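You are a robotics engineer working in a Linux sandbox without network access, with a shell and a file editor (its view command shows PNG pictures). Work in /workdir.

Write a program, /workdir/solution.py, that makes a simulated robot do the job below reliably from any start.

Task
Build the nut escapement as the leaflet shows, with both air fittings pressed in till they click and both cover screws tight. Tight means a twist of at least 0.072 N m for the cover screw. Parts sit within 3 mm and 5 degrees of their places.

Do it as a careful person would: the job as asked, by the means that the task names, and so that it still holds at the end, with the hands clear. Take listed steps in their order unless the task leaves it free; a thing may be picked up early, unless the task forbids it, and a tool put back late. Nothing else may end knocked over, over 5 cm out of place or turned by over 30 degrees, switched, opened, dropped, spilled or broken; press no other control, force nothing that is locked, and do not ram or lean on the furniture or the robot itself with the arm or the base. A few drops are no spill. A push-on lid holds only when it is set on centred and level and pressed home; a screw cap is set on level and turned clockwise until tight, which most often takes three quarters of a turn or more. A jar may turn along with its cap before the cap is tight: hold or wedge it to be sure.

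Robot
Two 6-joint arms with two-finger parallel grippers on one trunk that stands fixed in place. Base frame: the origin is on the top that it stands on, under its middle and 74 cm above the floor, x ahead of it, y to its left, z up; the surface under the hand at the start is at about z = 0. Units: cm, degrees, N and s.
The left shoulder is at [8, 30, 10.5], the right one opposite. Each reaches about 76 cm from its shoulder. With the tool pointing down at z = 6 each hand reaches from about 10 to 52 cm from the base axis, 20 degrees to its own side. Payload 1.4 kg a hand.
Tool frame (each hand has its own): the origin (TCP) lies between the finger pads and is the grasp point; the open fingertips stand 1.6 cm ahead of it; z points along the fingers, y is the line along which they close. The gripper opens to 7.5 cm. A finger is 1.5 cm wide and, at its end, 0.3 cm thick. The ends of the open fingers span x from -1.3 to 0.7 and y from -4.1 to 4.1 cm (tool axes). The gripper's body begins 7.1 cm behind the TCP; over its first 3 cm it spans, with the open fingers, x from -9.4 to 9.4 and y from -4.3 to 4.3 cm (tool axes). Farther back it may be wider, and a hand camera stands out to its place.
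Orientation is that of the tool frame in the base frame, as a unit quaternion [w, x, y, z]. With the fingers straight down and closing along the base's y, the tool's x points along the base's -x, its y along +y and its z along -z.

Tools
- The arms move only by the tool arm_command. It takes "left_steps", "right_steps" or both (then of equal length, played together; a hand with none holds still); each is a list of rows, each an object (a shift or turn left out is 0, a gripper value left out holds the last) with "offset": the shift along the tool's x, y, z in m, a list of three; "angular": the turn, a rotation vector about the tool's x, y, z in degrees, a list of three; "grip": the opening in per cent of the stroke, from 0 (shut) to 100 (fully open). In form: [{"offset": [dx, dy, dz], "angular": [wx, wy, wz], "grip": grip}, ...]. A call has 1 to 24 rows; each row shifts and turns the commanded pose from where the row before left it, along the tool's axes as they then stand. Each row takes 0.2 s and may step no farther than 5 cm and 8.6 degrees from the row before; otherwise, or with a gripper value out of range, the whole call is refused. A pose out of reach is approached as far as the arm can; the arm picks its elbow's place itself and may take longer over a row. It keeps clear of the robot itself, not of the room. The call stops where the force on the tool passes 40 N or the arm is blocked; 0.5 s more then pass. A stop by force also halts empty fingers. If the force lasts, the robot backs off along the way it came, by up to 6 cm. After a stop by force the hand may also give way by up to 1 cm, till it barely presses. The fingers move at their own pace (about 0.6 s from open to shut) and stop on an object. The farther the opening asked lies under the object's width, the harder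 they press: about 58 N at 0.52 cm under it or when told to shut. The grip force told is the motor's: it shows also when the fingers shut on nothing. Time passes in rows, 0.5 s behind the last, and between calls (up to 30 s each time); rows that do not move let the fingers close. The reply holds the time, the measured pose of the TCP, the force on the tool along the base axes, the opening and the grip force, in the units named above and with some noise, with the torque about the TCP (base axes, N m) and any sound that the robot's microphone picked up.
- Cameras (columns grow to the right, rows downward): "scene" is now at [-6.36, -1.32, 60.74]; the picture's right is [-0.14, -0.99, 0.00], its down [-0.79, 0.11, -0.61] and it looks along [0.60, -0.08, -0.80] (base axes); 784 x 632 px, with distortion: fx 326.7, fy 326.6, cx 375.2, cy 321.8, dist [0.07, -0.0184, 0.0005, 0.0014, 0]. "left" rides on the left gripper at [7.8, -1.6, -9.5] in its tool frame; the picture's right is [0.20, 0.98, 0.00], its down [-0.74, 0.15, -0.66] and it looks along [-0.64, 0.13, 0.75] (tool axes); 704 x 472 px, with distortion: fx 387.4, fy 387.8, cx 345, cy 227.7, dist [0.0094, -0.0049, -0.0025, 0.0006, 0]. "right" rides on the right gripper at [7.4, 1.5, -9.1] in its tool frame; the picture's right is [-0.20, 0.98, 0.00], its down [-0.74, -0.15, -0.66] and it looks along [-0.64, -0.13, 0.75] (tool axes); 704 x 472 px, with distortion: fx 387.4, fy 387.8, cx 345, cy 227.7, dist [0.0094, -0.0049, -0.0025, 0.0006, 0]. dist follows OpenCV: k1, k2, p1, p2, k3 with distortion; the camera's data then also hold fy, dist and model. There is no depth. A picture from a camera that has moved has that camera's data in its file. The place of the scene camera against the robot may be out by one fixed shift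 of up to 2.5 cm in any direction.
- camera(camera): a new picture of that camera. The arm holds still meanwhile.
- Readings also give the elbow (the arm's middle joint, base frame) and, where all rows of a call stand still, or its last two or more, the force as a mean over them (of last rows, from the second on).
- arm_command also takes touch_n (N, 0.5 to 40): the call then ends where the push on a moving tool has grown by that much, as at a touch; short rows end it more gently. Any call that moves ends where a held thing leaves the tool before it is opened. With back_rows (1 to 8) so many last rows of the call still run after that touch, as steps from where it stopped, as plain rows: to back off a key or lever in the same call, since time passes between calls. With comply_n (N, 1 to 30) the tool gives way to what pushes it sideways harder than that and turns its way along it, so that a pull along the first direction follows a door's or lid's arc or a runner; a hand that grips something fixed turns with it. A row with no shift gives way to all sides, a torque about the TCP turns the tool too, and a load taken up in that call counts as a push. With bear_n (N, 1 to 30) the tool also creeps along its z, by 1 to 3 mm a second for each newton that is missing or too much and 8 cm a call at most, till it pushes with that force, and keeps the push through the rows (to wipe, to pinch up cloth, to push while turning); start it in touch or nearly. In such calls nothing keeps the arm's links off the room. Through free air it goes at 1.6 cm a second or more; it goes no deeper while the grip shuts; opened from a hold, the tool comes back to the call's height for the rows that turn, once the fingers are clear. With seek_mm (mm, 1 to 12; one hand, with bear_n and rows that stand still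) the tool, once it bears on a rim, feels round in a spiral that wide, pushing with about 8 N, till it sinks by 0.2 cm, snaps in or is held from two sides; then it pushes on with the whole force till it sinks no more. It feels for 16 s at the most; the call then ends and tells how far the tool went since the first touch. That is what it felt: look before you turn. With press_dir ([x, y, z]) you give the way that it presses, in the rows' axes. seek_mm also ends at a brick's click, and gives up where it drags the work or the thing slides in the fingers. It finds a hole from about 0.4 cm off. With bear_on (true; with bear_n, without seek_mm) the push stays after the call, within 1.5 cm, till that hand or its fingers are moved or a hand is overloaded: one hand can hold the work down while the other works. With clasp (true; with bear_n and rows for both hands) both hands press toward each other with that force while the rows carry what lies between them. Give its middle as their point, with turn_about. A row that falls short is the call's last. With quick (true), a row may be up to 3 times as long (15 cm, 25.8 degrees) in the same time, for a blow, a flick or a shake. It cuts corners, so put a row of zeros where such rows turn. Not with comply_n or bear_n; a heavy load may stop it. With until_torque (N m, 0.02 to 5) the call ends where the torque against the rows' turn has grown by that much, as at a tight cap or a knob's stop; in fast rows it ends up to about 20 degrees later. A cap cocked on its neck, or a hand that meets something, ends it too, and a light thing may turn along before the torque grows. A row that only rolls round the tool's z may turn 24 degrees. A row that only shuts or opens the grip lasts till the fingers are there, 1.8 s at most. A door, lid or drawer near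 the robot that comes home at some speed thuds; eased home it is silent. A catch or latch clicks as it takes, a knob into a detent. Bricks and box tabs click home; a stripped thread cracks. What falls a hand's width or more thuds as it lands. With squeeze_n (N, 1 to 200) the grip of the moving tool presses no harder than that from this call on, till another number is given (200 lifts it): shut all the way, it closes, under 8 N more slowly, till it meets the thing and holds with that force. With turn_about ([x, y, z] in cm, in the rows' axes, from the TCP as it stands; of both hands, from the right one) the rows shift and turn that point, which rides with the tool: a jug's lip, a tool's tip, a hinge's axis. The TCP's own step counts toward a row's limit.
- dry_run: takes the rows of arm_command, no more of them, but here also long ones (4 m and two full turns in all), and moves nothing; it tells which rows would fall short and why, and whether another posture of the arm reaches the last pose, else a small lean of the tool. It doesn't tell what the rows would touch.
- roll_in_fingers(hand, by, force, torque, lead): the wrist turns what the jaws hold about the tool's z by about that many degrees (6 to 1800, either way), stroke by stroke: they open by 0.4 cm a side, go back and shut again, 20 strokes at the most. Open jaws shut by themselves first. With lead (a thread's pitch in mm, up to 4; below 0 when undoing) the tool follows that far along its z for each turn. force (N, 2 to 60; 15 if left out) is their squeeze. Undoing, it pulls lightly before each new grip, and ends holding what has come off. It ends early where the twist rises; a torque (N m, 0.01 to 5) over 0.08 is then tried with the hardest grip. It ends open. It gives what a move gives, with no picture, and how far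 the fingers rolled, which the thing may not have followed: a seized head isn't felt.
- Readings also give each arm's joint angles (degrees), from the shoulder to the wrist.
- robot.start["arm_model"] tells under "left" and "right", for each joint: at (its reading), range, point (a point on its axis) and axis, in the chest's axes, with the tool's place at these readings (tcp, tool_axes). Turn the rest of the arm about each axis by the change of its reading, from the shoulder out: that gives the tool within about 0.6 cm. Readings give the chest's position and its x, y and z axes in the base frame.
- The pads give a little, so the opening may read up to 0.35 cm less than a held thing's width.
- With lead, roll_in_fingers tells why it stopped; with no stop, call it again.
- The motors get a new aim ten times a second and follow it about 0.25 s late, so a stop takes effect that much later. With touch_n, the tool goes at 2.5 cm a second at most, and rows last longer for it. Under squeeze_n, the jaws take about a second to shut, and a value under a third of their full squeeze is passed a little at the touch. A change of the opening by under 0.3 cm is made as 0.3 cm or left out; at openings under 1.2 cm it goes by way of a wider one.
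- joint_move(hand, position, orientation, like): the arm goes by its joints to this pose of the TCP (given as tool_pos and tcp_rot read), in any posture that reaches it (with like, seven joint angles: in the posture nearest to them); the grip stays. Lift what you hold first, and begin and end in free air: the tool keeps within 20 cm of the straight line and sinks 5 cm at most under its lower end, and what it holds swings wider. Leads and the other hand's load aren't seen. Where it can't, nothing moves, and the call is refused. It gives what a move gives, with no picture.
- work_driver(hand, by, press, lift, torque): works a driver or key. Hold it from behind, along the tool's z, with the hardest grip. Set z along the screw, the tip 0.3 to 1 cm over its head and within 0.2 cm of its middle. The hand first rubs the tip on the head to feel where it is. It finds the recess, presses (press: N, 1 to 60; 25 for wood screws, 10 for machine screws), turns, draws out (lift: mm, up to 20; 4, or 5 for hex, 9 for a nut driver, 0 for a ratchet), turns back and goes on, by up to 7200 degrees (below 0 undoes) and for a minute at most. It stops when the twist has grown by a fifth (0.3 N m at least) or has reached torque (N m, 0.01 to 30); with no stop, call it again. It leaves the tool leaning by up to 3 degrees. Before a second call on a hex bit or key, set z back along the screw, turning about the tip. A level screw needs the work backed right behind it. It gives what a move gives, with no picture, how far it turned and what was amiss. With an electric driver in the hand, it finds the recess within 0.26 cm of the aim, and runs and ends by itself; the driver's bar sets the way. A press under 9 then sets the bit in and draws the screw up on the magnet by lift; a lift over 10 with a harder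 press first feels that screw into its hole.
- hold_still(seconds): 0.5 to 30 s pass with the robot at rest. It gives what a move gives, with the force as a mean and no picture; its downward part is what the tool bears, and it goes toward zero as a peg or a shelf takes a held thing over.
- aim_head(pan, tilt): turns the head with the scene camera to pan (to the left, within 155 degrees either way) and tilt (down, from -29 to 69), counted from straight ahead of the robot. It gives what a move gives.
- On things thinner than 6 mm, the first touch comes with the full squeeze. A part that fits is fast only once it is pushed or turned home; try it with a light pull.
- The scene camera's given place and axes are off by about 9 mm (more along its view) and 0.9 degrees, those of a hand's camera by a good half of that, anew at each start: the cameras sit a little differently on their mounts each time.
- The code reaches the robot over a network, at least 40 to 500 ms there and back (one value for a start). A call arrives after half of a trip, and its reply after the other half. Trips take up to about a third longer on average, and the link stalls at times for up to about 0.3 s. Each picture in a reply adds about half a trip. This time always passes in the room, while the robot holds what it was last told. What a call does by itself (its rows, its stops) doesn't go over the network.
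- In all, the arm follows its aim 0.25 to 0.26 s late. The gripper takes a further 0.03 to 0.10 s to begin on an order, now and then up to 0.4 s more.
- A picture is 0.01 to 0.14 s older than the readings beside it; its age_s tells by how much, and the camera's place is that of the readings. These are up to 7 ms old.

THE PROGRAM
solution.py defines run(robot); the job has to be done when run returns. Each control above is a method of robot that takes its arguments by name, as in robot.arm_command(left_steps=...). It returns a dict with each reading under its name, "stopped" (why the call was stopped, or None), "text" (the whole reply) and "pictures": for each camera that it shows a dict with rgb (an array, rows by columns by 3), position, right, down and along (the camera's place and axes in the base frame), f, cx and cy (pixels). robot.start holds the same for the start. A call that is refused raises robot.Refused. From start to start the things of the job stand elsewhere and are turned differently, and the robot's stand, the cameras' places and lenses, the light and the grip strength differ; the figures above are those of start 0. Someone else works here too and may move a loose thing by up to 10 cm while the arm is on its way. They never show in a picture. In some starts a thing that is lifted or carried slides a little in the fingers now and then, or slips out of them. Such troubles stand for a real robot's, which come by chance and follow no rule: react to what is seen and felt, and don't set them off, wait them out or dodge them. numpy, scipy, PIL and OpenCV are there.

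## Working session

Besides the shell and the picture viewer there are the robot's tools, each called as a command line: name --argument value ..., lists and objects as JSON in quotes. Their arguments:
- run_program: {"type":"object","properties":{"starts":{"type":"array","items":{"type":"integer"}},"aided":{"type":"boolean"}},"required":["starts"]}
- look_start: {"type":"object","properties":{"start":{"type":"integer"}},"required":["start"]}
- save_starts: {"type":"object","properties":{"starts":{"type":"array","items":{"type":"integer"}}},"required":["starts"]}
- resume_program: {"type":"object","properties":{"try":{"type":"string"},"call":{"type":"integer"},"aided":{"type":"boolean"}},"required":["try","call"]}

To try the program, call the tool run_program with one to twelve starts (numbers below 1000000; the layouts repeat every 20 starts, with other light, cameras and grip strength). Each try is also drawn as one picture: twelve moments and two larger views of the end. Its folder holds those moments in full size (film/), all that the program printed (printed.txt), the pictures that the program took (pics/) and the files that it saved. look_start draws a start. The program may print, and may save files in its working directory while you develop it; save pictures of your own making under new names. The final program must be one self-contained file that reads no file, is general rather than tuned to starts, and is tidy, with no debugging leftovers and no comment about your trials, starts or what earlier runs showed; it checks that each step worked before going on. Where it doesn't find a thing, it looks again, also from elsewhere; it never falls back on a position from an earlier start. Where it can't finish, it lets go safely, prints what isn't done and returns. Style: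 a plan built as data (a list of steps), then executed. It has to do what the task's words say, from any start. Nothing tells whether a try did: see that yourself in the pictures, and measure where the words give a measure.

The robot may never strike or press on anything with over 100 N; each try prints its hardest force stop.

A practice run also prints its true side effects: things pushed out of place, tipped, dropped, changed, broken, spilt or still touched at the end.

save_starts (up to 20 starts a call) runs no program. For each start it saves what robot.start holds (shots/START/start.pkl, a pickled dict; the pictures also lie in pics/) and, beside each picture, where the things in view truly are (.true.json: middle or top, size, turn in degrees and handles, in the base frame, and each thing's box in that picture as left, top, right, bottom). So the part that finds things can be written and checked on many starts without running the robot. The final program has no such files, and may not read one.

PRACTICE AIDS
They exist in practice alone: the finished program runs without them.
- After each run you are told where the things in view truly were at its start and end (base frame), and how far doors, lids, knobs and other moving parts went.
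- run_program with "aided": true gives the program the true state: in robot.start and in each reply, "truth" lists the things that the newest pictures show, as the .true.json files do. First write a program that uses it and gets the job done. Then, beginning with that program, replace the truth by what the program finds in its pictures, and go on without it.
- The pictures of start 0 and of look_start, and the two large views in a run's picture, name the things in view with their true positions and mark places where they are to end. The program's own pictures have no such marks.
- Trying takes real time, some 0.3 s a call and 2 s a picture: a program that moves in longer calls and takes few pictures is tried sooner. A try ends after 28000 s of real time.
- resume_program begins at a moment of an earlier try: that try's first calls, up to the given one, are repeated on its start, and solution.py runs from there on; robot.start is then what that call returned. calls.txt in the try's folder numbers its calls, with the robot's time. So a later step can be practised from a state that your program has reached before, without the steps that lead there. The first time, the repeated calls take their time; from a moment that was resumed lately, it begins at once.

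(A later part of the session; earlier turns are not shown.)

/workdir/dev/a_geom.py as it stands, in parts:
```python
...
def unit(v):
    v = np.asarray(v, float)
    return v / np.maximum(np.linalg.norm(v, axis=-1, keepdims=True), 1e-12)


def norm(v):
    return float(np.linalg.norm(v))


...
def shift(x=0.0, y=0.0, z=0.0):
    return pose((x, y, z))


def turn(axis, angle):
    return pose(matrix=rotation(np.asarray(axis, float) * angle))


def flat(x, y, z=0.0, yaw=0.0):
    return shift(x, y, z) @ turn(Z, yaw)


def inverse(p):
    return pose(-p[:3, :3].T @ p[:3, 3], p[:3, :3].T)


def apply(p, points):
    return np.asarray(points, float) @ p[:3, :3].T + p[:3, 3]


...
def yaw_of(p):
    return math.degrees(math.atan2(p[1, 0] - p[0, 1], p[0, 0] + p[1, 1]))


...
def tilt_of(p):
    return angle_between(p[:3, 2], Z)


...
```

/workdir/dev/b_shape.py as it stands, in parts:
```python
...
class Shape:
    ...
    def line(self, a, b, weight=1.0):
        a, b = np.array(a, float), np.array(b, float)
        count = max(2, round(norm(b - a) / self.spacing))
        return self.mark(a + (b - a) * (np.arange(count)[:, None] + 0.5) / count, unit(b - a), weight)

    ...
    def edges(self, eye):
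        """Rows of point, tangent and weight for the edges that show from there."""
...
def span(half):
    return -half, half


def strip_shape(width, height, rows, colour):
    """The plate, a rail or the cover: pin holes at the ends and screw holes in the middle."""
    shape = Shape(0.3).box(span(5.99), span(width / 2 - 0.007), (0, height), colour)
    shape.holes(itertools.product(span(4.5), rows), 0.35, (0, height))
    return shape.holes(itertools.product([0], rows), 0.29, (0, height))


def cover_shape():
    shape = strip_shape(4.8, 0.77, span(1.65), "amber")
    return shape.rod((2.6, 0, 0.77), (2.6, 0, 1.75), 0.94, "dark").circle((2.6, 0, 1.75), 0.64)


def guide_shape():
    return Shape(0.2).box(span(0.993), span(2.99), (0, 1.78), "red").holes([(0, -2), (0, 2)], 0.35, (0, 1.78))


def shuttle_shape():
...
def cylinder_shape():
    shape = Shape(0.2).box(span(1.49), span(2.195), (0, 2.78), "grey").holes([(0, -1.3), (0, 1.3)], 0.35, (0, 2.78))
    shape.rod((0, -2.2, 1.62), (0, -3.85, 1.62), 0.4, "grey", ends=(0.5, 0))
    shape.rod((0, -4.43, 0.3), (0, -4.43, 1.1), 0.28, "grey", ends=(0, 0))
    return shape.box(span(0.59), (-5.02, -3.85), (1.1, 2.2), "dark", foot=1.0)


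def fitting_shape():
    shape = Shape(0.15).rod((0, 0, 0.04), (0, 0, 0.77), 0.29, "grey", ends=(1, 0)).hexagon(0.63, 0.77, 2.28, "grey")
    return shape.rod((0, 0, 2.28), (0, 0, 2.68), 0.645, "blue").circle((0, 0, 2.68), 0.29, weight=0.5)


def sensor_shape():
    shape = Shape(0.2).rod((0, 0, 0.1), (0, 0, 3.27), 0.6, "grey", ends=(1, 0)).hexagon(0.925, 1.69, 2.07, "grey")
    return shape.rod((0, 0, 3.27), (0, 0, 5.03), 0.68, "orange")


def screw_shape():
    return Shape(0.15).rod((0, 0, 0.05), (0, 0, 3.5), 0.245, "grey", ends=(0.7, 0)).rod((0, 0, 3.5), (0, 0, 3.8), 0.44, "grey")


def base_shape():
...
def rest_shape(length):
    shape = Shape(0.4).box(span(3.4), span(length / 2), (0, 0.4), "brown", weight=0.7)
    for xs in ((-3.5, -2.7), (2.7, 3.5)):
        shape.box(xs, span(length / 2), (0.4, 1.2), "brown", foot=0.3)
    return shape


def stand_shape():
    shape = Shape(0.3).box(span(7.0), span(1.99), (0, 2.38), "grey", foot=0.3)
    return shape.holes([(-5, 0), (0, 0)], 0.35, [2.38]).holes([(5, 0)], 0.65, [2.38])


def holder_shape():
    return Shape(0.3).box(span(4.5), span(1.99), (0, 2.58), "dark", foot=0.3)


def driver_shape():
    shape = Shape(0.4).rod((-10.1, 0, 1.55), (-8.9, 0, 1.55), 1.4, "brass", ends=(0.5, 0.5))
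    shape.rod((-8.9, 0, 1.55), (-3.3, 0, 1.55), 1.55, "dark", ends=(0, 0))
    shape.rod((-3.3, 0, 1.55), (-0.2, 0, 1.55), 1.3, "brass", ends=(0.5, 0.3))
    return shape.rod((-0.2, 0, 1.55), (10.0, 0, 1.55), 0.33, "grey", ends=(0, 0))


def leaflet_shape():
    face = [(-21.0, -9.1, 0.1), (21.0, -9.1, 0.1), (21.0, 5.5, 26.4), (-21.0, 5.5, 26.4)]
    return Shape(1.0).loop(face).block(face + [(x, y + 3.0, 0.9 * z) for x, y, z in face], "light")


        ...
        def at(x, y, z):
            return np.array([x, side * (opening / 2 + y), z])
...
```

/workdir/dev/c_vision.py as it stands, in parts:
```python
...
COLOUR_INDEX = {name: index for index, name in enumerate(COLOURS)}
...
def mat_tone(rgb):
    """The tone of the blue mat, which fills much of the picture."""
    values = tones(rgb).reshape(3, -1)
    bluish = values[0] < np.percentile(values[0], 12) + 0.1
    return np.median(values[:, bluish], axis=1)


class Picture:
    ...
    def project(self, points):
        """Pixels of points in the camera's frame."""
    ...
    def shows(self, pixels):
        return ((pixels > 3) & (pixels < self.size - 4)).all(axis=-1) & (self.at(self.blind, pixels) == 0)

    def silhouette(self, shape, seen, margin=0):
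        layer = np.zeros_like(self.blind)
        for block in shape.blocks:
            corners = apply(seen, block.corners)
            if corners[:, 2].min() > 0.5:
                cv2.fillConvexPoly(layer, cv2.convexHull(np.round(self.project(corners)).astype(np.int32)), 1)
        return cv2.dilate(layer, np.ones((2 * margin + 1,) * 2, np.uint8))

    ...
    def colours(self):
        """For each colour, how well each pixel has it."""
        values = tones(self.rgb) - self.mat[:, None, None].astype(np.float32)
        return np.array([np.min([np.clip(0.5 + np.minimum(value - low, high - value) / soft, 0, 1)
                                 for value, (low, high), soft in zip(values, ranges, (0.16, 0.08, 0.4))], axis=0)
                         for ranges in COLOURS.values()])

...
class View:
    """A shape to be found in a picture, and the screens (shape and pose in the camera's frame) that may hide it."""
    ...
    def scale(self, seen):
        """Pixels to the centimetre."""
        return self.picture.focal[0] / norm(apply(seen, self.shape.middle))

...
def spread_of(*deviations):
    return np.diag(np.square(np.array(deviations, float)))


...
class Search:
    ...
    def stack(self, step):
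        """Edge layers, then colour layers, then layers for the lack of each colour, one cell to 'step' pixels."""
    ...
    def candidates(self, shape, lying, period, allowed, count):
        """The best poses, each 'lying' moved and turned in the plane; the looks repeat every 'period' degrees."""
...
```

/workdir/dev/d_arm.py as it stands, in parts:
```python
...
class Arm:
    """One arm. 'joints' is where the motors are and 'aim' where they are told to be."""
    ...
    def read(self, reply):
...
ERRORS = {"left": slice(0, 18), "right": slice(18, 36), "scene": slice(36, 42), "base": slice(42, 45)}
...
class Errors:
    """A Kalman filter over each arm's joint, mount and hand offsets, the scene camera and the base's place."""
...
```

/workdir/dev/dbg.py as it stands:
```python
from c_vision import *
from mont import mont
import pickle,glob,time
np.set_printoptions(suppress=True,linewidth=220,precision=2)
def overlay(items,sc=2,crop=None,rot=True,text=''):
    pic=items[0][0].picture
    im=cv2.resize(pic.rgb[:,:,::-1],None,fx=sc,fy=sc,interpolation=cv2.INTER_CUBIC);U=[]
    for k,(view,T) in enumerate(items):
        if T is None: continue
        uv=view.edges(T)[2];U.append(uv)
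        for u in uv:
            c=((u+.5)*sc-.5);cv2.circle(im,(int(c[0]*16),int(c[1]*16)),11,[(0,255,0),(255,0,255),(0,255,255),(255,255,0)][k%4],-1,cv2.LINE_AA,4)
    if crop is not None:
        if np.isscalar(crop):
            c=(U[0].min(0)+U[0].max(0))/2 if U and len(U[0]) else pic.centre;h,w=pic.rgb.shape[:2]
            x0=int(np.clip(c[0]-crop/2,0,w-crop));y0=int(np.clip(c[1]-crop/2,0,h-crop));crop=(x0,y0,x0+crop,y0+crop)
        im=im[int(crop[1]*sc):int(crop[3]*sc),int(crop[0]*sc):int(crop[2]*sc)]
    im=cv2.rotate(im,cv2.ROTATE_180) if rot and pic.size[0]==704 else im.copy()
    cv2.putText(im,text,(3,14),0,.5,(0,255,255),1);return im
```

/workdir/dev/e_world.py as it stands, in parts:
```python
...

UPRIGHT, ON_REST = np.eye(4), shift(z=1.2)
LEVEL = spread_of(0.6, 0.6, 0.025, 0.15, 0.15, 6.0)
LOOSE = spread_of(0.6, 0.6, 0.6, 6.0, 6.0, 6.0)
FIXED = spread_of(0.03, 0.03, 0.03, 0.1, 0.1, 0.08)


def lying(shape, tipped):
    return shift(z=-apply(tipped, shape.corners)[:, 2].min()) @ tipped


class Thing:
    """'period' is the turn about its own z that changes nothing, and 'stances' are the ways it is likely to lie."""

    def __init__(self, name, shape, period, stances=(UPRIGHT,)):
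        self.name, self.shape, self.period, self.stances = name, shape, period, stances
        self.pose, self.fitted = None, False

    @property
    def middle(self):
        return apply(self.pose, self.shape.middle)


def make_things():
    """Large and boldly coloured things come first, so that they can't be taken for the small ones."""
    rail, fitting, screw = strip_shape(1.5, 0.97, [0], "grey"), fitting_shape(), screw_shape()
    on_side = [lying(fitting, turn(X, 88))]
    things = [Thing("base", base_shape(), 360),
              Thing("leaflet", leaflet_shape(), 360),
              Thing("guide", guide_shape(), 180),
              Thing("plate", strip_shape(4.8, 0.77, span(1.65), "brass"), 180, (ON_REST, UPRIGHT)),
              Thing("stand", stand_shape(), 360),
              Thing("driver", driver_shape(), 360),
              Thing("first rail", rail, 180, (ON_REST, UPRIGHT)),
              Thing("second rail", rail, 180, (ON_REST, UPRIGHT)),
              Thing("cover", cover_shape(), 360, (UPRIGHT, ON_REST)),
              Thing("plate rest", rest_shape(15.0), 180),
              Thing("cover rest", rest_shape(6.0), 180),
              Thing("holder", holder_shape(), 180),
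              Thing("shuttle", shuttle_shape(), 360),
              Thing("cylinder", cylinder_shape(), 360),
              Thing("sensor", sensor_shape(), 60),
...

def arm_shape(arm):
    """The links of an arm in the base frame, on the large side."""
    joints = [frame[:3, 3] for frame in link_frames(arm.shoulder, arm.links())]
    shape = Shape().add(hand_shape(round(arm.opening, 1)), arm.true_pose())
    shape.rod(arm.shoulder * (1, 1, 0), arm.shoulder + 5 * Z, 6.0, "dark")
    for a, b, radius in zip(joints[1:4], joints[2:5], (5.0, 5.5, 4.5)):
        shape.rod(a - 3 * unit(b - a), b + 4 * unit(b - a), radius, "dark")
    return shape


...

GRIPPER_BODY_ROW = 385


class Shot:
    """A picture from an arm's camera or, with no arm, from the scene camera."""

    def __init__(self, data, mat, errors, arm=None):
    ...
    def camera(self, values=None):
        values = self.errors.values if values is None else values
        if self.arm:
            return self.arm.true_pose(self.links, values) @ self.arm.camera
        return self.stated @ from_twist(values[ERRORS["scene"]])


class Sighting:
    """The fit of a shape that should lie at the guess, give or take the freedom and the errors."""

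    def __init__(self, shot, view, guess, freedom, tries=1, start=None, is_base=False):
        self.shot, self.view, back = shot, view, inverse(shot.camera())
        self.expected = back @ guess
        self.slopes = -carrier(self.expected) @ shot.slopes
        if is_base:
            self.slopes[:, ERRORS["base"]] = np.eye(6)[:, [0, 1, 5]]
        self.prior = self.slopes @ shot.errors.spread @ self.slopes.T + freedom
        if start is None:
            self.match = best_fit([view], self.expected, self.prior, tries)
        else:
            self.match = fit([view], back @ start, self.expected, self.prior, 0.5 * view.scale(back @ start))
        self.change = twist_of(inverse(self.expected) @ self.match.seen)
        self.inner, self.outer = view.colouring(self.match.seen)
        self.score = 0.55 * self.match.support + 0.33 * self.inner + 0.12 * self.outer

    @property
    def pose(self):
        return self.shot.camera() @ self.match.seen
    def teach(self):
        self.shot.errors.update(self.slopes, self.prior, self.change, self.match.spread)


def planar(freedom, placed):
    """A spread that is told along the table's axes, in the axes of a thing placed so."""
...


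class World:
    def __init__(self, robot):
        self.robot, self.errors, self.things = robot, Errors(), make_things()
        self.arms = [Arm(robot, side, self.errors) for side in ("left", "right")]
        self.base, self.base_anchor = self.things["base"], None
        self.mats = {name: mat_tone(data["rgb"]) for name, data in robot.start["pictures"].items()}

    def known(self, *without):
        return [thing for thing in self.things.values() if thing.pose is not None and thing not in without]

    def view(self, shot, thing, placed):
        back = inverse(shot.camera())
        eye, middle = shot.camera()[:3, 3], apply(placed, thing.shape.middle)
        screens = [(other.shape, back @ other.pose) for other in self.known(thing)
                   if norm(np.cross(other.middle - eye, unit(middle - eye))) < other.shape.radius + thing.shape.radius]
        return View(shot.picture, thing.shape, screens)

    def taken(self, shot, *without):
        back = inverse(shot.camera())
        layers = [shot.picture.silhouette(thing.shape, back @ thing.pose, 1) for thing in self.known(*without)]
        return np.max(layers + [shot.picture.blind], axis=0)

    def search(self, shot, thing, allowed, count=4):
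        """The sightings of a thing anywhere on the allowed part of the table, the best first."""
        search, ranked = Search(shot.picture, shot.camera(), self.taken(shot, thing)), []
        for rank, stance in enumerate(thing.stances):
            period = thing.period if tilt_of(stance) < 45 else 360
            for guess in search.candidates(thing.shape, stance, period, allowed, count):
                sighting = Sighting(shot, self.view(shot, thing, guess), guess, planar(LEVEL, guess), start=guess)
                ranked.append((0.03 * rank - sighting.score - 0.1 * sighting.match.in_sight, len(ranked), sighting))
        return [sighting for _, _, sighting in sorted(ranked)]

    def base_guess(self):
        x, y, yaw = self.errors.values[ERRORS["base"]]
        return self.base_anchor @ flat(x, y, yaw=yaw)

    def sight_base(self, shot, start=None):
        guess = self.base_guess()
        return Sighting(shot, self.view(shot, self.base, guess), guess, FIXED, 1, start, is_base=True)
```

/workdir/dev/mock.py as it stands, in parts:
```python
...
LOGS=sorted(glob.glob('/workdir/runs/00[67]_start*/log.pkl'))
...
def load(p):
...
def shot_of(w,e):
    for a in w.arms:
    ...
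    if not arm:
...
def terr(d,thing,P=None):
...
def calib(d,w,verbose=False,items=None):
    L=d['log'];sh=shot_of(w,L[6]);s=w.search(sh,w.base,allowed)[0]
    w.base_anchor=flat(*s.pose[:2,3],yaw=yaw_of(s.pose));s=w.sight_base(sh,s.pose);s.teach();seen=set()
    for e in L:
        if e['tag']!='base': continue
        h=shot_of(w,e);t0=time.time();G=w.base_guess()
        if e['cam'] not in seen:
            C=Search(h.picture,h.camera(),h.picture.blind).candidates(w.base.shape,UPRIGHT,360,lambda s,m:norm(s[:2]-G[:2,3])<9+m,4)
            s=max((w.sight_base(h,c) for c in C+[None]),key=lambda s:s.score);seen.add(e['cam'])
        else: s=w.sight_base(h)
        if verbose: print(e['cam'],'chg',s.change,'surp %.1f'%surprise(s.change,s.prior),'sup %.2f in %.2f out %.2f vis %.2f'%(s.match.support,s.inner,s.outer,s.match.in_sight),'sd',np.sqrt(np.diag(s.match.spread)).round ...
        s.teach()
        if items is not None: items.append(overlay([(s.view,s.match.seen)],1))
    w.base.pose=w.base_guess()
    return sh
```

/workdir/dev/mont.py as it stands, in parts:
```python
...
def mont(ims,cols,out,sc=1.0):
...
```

View /workdir/tmp/a.png

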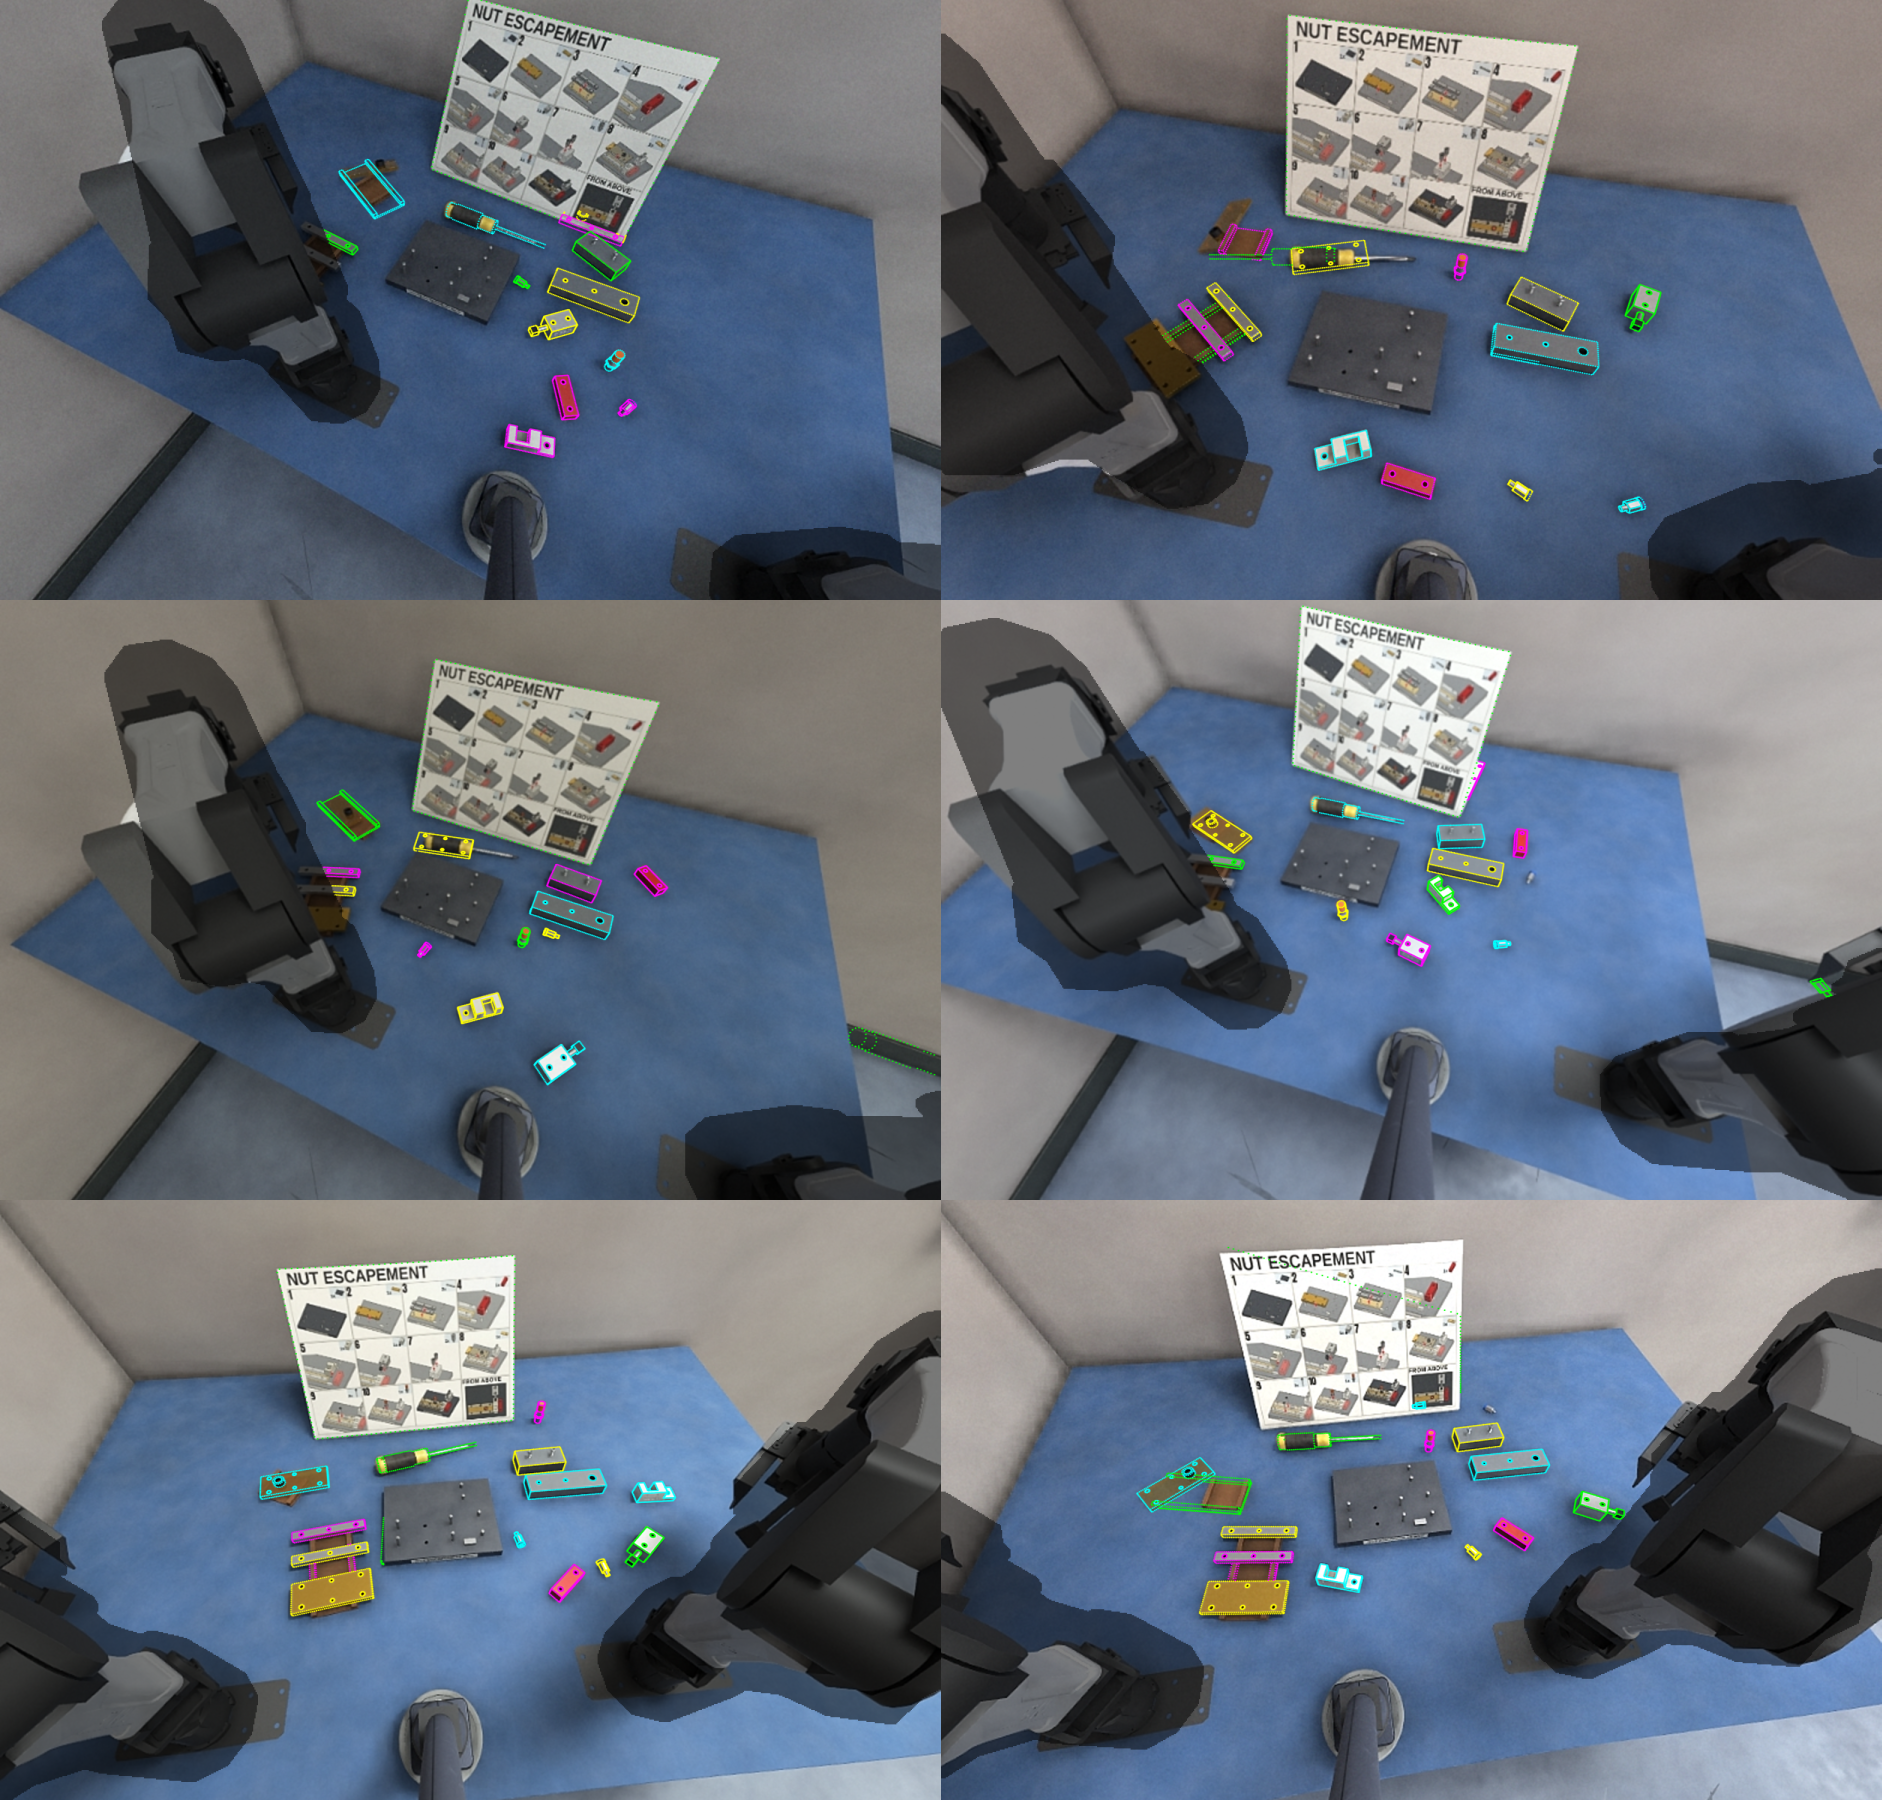

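```bash
cd /workdir/dev; python3 - <<'E'
t=open('b_shape.py').read()
t=t.replace("(x, y + 3.0, 0.9 * z) for x, y, z in face","(x, 9.6, 0.1) for x in span(21.0)")
open('b_shape.py','w').write(t)
t=open('e_world.py').read()
a=t.index('UPRIGHT, ON_REST');b=t.index('def arm_shape')
t=t[:a]+'''UPRIGHT, ON_REST = np.eye(4), shift(z=1.2)
ON_SIDE = [turn(axis, angle) for axis in (Y, X) for angle in (90, -90)]


def lying(shape, tipped):
    return shift(z=-apply(tipped, shape.corners)[:, 2].min()) @ tipped


class Thing:
    """'period' is the turn about its own z that changes nothing. 'stances' are its usual ways to lie, 'tips' rare ones."""

    def __init__(self, name, shape, period, stances=(UPRIGHT,), tips=()):
        self.name, self.shape, self.period = name, shape, period
        self.stances, self.odd_stances = stances, [lying(shape, tip) for tip in tips]
        self.pose, self.stance, self.confirmed, self.fitted = None, None, False, False

    @property
    def middle(self):
        return apply(self.pose, self.shape.middle)

    def guess(self):
        """The pose, set exactly into the stance that it has."""
        if self.stance is None:
            return self.pose
        moved = self.pose @ inverse(self.stance)
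        return flat(*moved[:2, 3], yaw=yaw_of(moved)) @ self.stance


def make_things():
    """Large and boldly coloured things come first, so that they can't be taken for the small ones."""
    rail, fitting, screw = strip_shape(1.5, 0.97, [0], "grey"), fitting_shape(), screw_shape()
    on_flat, leaning = [lying(fitting, turn(X, 88))], [turn(Y, angle) for angle in (-11, 11, -22, 22)]
    things = [Thing("base", base_shape(), 360),
              Thing("leaflet", leaflet_shape(), 360),
              Thing("guide", guide_shape(), 180, tips=ON_SIDE[:1]),
              Thing("driver", driver_shape(), 360),
              Thing("plate", strip_shape(4.8, 0.77, span(1.65), "brass"), 180, (ON_REST, UPRIGHT), leaning[:1]),
              Thing("stand", stand_shape(), 360),
              Thing("first rail", rail, 180, (ON_REST, UPRIGHT), ON_SIDE[2:3] + leaning[:1]),
              Thing("second rail", rail, 180, (ON_REST, UPRIGHT), ON_SIDE[2:3] + leaning[:1]),
              Thing("cover", cover_shape(), 360, (UPRIGHT, ON_REST), leaning + [turn(X, 15), turn(X, -15)]),
              Thing("plate rest", rest_shape(15.0), 180),
              Thing("cover rest", rest_shape(6.0), 180),
              Thing("holder", holder_shape(), 180),
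              Thing("shuttle", shuttle_shape(), 360, tips=ON_SIDE[:2]),
              Thing("cylinder", cylinder_shape(), 360, tips=ON_SIDE[:2]),
              Thing("sensor", sensor_shape(), 60, tips=[turn(X, 92)]),
              Thing("first fitting", fitting, 60, on_flat),
              Thing("second fitting", fitting, 60, on_flat),
              Thing("first screw", screw, 10, [shift(z=0.45)], [turn(X, 87)]),
              Thing("second screw", screw, 10, [shift(z=0.45)], [turn(X, 87)])]
    return {thing.name: thing for thing in things}


'''+t[b:]
t=t.replace('''GRIPPER_BODY_ROW = 385
''','''GRIPPER_BODY_ROW = 385
LEVEL = spread_of(0.6, 0.6, 0.03, 0.2, 0.2, 6.0)
LOOSE = spread_of(0.6, 0.6, 0.6, 6.0, 6.0, 6.0)
FIXED = spread_of(0.03, 0.03, 0.03, 0.1, 0.1, 0.08)
TABLE = np.stack(np.meshgrid(np.arange(-2.0, 66.0), np.arange(-75.0, 76.0), [0.0], indexing="ij"), axis=-1)[:, :, 0]
''')
t=t.replace('''start=None, is_base=False):
        self.shot, self.view, back = shot, view, inverse(shot.camera())''','''start=None, stance=None, is_base=False):
        self.shot, self.view, self.stance, back = shot, view, stance, inverse(shot.camera())''')
t=t.replace('''        self.score = 0.55 * self.match.support + 0.33 * self.inner + 0.12 * self.outer
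''','''        self.score = 0.55 * self.match.support + 0.33 * self.inner + 0.12 * self.outer
        self.merit = self.score * (0.75 + 0.25 * self.match.in_sight)
        self.good = self.score > 0.68 and self.inner > 0.4 and self.match.in_sight > 0.3
''')
a=t.index('class World');
t=t[:a]+'''class World:
    def __init__(self, robot):
        self.robot, self.errors, self.things = robot, Errors(), make_things()
        self.arms = [Arm(robot, side, self.errors) for side in ("left", "right")]
        self.base, self.base_anchor = self.things["base"], None
        self.mats = {name: mat_tone(data["rgb"]) for name, data in robot.start["pictures"].items()}
        self.bare = np.zeros(TABLE.shape[:2], bool)

    def known(self, *without):
        return [thing for thing in self.things.values() if thing.pose is not None and thing not in without]

    def view(self, shot, thing, placed):
        back = inverse(shot.camera())
        eye, middle = shot.camera()[:3, 3], apply(placed, thing.shape.middle)
        screens = [(other.shape, back @ other.pose) for other in self.known(thing)
                   if norm(np.cross(other.middle - eye, unit(middle - eye))) < other.shape.radius + thing.shape.radius]
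        return View(shot.picture, thing.shape, screens)

    def taken(self, shot, *without):
        back = inverse(shot.camera())
        layers = [shot.picture.silhouette(thing.shape, back @ thing.pose, 1) for thing in self.known(*without)]
        return np.max(layers + [shot.picture.blind], axis=0)

    def map_table(self, shot):
        """Notes where the picture shows the bare mat."""
        points = apply(inverse(shot.camera()), TABLE.reshape(-1, 3))
        pixels = shot.picture.project(points)
        shown = shot.picture.shows(pixels) & (points[:, 2] > 0.3 * np.linalg.norm(points, axis=1))
        bare = shot.picture.at(shot.picture.colours[COLOUR_INDEX["mat"]], pixels) > 0.3
        shown &= bare | (shot.picture.at(self.taken(shot), pixels) == 0)
        self.bare = np.where(shown, bare, self.bare.ravel()).reshape(self.bare.shape)

    def on_table(self, spot, margin):
        ys = TABLE[0, self.bare.sum(axis=0) > 10, 1]
        return 3 - margin < spot[0] < 68 + margin and ys.min() + 3 - margin < spot[1] < ys.max() - 3 + margin

    def sight(self, shot, thing, guess, stance):
        """Fits a thing in the stance guessed or, where that is clearly better, lying anyhow."""
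        view = self.view(shot, thing, guess)
        best = Sighting(shot, view, guess, LOOSE if stance is None else planar(LEVEL, guess), start=guess, stance=stance)
        if shot.arm and thing.shape.radius > 3 and 0.5 < best.score < 0.88:
            loose = Sighting(shot, view, best.pose, LOOSE, 4)
            if loose.merit > best.merit + 0.03:
                return loose
        return best

    def search(self, shot, thing, allowed, stances):
        """The best sighting of a thing in one of the stances on the allowed part of the table, if it is a good one."""
        search, options = Search(shot.picture, shot.camera(), self.taken(shot, thing)), [(0.0, None)]
        for rank, stance in enumerate(stances):
            period = thing.period if tilt_of(stance) < 1 else 360
            for guess in search.candidates(thing.shape, stance, period, allowed, 4):
                sighting = self.sight(shot, thing, guess, None if 3 < tilt_of(stance) < 80 else stance)
                options.append((sighting.good * (sighting.merit - 0.02 * (rank > 0)), sighting))
        return max(options, key=lambda option: option[0])[1]

    def accept(self, thing, sighting):
        if sighting.shot.arm and sighting.stance is not None and sighting.score > 0.85 and thing.shape.radius > 3:
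            sighting.teach()
        thing.pose, thing.stance = sighting.pose, sighting.stance
        thing.confirmed = sighting.view.scale(sighting.match.seen) > 11

    def base_guess(self):
        x, y, yaw = self.errors.values[ERRORS["base"]]
        return self.base_anchor @ flat(x, y, yaw=yaw)

    def sight_base(self, shot, start=None):
        guess = self.base_guess()
        return Sighting(shot, self.view(shot, self.base, guess), guess, FIXED, 1, start, is_base=True)

    def check(self, shot, thing):
        """Looks whether a thing is still about where it was, and forgets it if not."""
        middle = thing.middle
        sighting = self.sight(shot, thing, thing.guess(), thing.stance) if thing.confirmed else None
        for stances in (thing.stances, thing.odd_stances):
            if not sighting or not sighting.good or sighting.score < 0.78:
                other = self.search(shot, thing, lambda spot, margin: norm((spot - middle)[:2]) < 3 + margin, stances)
                if other and not (sighting and sighting.good and sighting.merit > other.merit):
                    sighting = other
        if sighting and sighting.good:
            self.accept(thing, sighting)
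        else:
            thing.pose, thing.confirmed = None, False
        return sighting

    def in_sight(self, shot, thing):
        seen = inverse(shot.camera()) @ thing.pose
        view = self.view(shot, thing, thing.pose)
        return view.edges(seen)[4] > 0.5 and view.scale(seen) > (11 if shot.arm else 0)
'''
open('e_world.py','w').write(t)
t=open('mock.py').read()
t=t.replace("s=w.search(sh,w.base,allowed)[0]","w.map_table(sh);s=w.search(sh,w.base,w.on_table,[UPRIGHT])")
open('mock.py','w').write(t)
E
cat > t13.py <<'E'
from mock import *
import sys
def fmt(s): return 'sup %.2f in %.2f out %.2f vis %.2f sc %.2f'%(s.match.support,s.inner,s.outer,s.match.in_sight,s.score)
for p in LOGS[int(sys.argv[1]):int(sys.argv[2])]:
    d,w=load(p);sh=calib(d,w);items=[];off=terr(d,w.base)[0]*[1,1,0];t0=time.time();line=[]
    for th in w.things.values():
        if 'screw' in th.name or th is w.base: continue
        s=w.search(sh,th,w.on_table,th.stances)
        if not s: line.append(th.name.upper()+' NONE');continue
        w.accept(th,s);e,y=terr(d,th);e=e-off
        if not(norm(e[:2])<1.8 and (abs(y)<8 or th.period==60 or th.name=='stand' and abs(y)>172)) and not np.isnan(y): print('   BAD %-14s'%th.name,e,'%6.1f'%y,fmt(s))
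    print(p[-16:-8],' '.join(line),'%.0fs'%(time.time()-t0));t0=time.time();ims=[];R=[]
    for i,e in enumerate(d['log']):
        if i<7 or e['tag']=='base': continue
        h=shot_of(w,e);items=[]
        for th in w.known(w.base,w.things['leaflet']):
            if w.in_sight(h,th):
                s=w.check(h,th)
                if th.pose is None: print('    ',i,th.name,'LOST',fmt(s) if s else '');continue
                items.append((s.view,s.match.seen));er,y=terr(d,th);R.append((th.name,s.match.support,s.inner,s.outer,s.score,s.stance is None,*(er-off),y))
        for th in w.things.values():
            if th.pose is None and 'screw' not in th.name:
                s=w.search(h,th,w.on_table,th.stances)
                if s: w.accept(th,s);print('    ',i,th.name,'FOUND',fmt(s),terr(d,th)[0]-off);items.append((s.view,s.match.seen))
        if items: ims.append(overlay(items,1,text=str(i)))
    print('   %.0fs'%(time.time()-t0));mont(ims,3,'/workdir/tmp/c%s.png'%p[-10:-8]);pickle.dump(R,open('/workdir/tmp/R%s.pkl'%p[-10:-8],'wb'))
E
export OMP_NUM_THREADS=1 OPENBLAS_NUM_THREADS=1; (python3 t13.py 0 7 > ../tmp/o1 2>&1 &  python3 t13.py 7 13 > ../tmp/o2 2>&1; wait); cat ../tmp/o1 ../tmp/o2
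```

```text
   BAD second fitting [-16.95 -26.47   0.01]   16.5 sup 0.81 in 0.66 out 0.50 vis 0.70 sc 0.72
_start20 PLATE REST NONE 18s
     17 second fitting LOST 
     17 second fitting FOUND sup 0.62 in 0.74 out 0.99 vis 0.89 sc 0.70 [-8.32 -0.08 -0.02]
   10s
   BAD second rail    [ 23.2  -43.77  -0.03]    0.7 sup 0.72 in 0.85 out 0.45 vis 1.00 sc 0.73
_start33 PLATE NONE COVER NONE PLATE REST NONE 19s
     10 plate FOUND sup 0.93 in 0.87 out 0.99 vis 1.00 sc 0.92 [-0.08  0.33  0.11]
     10 plate rest FOUND sup 0.73 in 0.82 out 0.97 vis 0.43 sc 0.79 [ 0.72  0.34 -0.35]
     11 cover FOUND sup 0.86 in 0.68 out 0.98 vis 1.00 sc 0.81 [-0.05  0.38  0.45]
     17 second fitting LOST sup 0.08 in 0.00 out 0.99 vis 0.86 sc 0.17
     17 second fitting FOUND sup 0.76 in 0.81 out 0.99 vis 1.00 sc 0.80 [-0.64  0.96 -0.01]
   13s
_start21  21s
   8s
_start22 PLATE REST NONE 20s
     11 plate rest FOUND sup 0.92 in 0.82 out 0.93 vis 0.31 sc 0.89 [-0.32  0.41 -0.52]
     19 shuttle LOST sup 0.84 in 0.34 out 0.75 vis 0.63 sc 0.67
   12s
_start24  21s
   8s
   BAD cover rest     [-17.37 -10.22  -0.1 ]   36.3 sup 0.93 in 0.89 out 0.76 vis 0.30 sc 0.89
   BAD sensor         [-18.55 -33.98   0.  ]    5.6 sup 0.78 in 0.50 out 0.99 vis 0.52 sc 0.72
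_start26 PLATE REST NONE 17s
     15 sensor LOST 
     18 sensor FOUND sup 0.65 in 0.99 out 0.06 vis 0.36 sc 0.69 [-33.67  21.15  -0.03]
     19 sensor LOST sup 0.25 in 0.00 out 0.99 vis 1.00 sc 0.26
     20 sensor FOUND sup 0.89 in 0.47 out 0.99 vis 1.00 sc 0.76 [-0.12 -0.29 -0.05]
   14s
_start27 COVER NONE SENSOR NONE 18s
     10 plate LOST 
     10 plate rest LOST 
     11 cover FOUND sup 0.89 in 0.75 out 0.94 vis 1.00 sc 0.85 [ 0.16  0.09 -0.01]
     15 sensor FOUND sup 0.86 in 0.62 out 0.99 vis 0.60 sc 0.79 [ 0.62 -0.01 -0.04]
     16 first fitting LOST sup 0.73 in 0.44 out 0.86 vis 1.00 sc 0.65
     16 first fitting FOUND sup 0.62 in 0.79 out 0.66 vis 1.00 sc 0.68 [-14.8   -6.88  -0.04]
   17s
_start28  19s
   6s
_start31 PLATE NONE COVER NONE 24s
     10 plate rest LOST 
     10 plate FOUND sup 0.93 in 0.94 out 0.98 vis 0.95 sc 0.94 [0.01 0.27 0.  ]
     11 cover FOUND sup 0.76 in 0.76 out 0.96 vis 1.00 sc 0.78 [0.18 0.07 0.02]
   12s
   BAD cover          [-25.37  -4.77   0.32] -179.8 sup 0.82 in 0.81 out 0.99 vis 0.89 sc 0.84
_start32 SENSOR NONE 19s
     18 sensor FOUND sup 0.85 in 0.59 out 0.99 vis 1.00 sc 0.78 [ 0.24 -0.05 -0.06]
   12s
_start34 PLATE NONE COVER NONE PLATE REST NONE 24s
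     10 plate FOUND sup 0.94 in 0.90 out 0.99 vis 1.00 sc 0.93 [-0.42  0.23 -0.  ]
     10 plate rest FOUND sup 0.69 in 0.76 out 0.97 vis 0.34 sc 0.75 [ 0.21 -0.12  0.49]
     11 cover FOUND sup 0.83 in 0.74 out 0.94 vis 0.90 sc 0.81 [-0.35  0.6  -0.13]
   15s
_start35 PLATE REST NONE 17s
     10 plate rest FOUND sup 0.77 in 0.93 out 0.97 vis 0.35 sc 0.85 [-0.16  0.32 -0.01]
   9s
   BAD second rail    [ 25.5  -38.83   0.02]  -14.6 sup 0.70 in 0.81 out 0.53 vis 1.00 sc 0.71
   BAD cover rest     [ 0.54 -0.05 -0.02]   88.3 sup 0.69 in 0.58 out 0.94 vis 0.96 sc 0.69
   BAD second fitting [-0.84 52.99 -0.  ]    7.9 sup 0.80 in 0.94 out 0.63 vis 0.65 sc 0.82
_start38 PLATE NONE COVER NONE PLATE REST NONE 24s
     10 second fitting LOST 
     10 plate FOUND sup 0.95 in 0.94 out 0.98 vis 0.95 sc 0.95 [-0.31  0.45  0.02]
     10 cover FOUND sup 0.85 in 0.81 out 0.90 vis 0.38 sc 0.84 [ 0.66  0.19 -0.84]
     10 second fitting FOUND sup 0.62 in 0.80 out 0.63 vis 1.00 sc 0.68 [-0.64 51.62 -0.02]
     11 cover LOST 
     11 cover FOUND sup 0.92 in 0.72 out 0.97 vis 0.91 sc 0.86 [-0.32  0.36 -0.03]
   18s
```

```bash
cd /workdir/dev; python3 - <<'E'
import pickle,glob,numpy as np
np.set_printoptions(suppress=True,linewidth=200,precision=2)
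R=sum([pickle.load(open(f,'rb')) for f in glob.glob('../tmp/R??.pkl')],[])
for n in sorted(set(r[0].replace('first ','').replace('second ','') for r in R)):
    A=np.array([r[1:] for r in R if r[0].replace('first ','').replace('second ','')==n],float)
    print('%-11s'%n,len(A),'sup',np.percentile(A[:,0],[0,10,50]),'in',np.percentile(A[:,1],[0,10,50]),'out',np.percentile(A[:,2],[0,10,50]),'sc',np.percentile(A[:,3],[0,10,50]),'loose %d'%A[:,4].sum(),'err',np.nanmedian(A[:,5:],0),np.nanpercentile(abs(A[:,5:]),90,axis=0))
E
```

```text
cover       7 sup [0.84 0.85 0.89] in [0.5  0.58 0.73] out [0.98 0.99 0.99] sc [0.75 0.79 0.83] loose 3 err [-0.14  0.   -0.02 -0.03] [10.43  2.32  0.43  2.1 ]
cover rest  9 sup [0.67 0.71 0.8 ] in [0.68 0.74 0.88] out [0.82 0.83 0.95] sc [0.72 0.73 0.85] loose 2 err [ 0.1   0.16 -0.1  -0.28] [0.51 0.47 0.45 3.08]
cylinder    29 sup [0.87 0.89 0.92] in [0.56 0.78 0.91] out [0.88 0.96 0.98] sc [0.8  0.87 0.92] loose 4 err [-0.08 -0.15 -0.01  0.05] [0.75 0.83 0.07 2.18]
driver      6 sup [0.66 0.67 0.72] in [0.62 0.63 0.68] out [0.97 0.98 0.99] sc [0.69 0.71 0.77] loose 3 err [ 0.25 -0.19 -0.09 -1.15] [0.91 1.48 0.64 3.68]
fitting     48 sup [0.72 0.77 0.83] in [0.68 0.77 0.84] out [0.99 0.99 0.99] sc [0.78 0.8  0.85] loose 0 err [ 0.03 -0.13 -0.05 27.82] [ 0.72  0.47  0.15 29.86]
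guide       30 sup [0.89 0.91 0.94] in [0.7  0.87 0.96] out [0.96 0.98 0.99] sc [0.87 0.91 0.95] loose 19 err [-0.07 -0.2  -0.    0.04] [0.65 0.73 0.16 2.39]
holder      24 sup [0.85 0.87 0.91] in [0.85 0.89 0.93] out [0.7  0.81 0.98] sc [0.87 0.9  0.92] loose 5 err [ 0.19 -0.1  -0.02 -0.12] [0.8  0.77 0.05 2.11]
plate       8 sup [0.9  0.92 0.94] in [0.53 0.63 0.91] out [0.92 0.94 0.98] sc [0.81 0.83 0.93] loose 1 err [-0.01  0.17 -0.01  0.52] [0.34 0.31 0.21 1.46]
rail        33 sup [0.66 0.91 0.94] in [0.69 0.71 0.86] out [0.43 0.66 0.97] sc [0.7  0.84 0.91] loose 5 err [-0.08  0.09 -0.01 -0.12] [0.42 0.41 0.13 1.58]
sensor      22 sup [0.76 0.8  0.86] in [0.4  0.44 0.53] out [0.98 0.99 0.99] sc [0.71 0.72 0.76] loose 0 err [ 0.15  0.12 -0.06 26.18] [ 0.64  0.84  0.16 29.42]
shuttle     28 sup [0.73 0.88 0.92] in [0.42 0.49 0.7 ] out [0.88 0.93 0.98] sc [0.69 0.77 0.84] loose 8 err [ 0.11 -0.02  0.02 -0.28] [1.08 1.3  0.24 2.19]
stand       34 sup [0.9  0.92 0.94] in [0.91 0.92 0.94] out [0.59 0.92 0.97] sc [0.9  0.92 0.94] loose 6 err [ 0.17 -0.1  -0.01 -0.08] [0.64 0.51 0.13 2.42]
```

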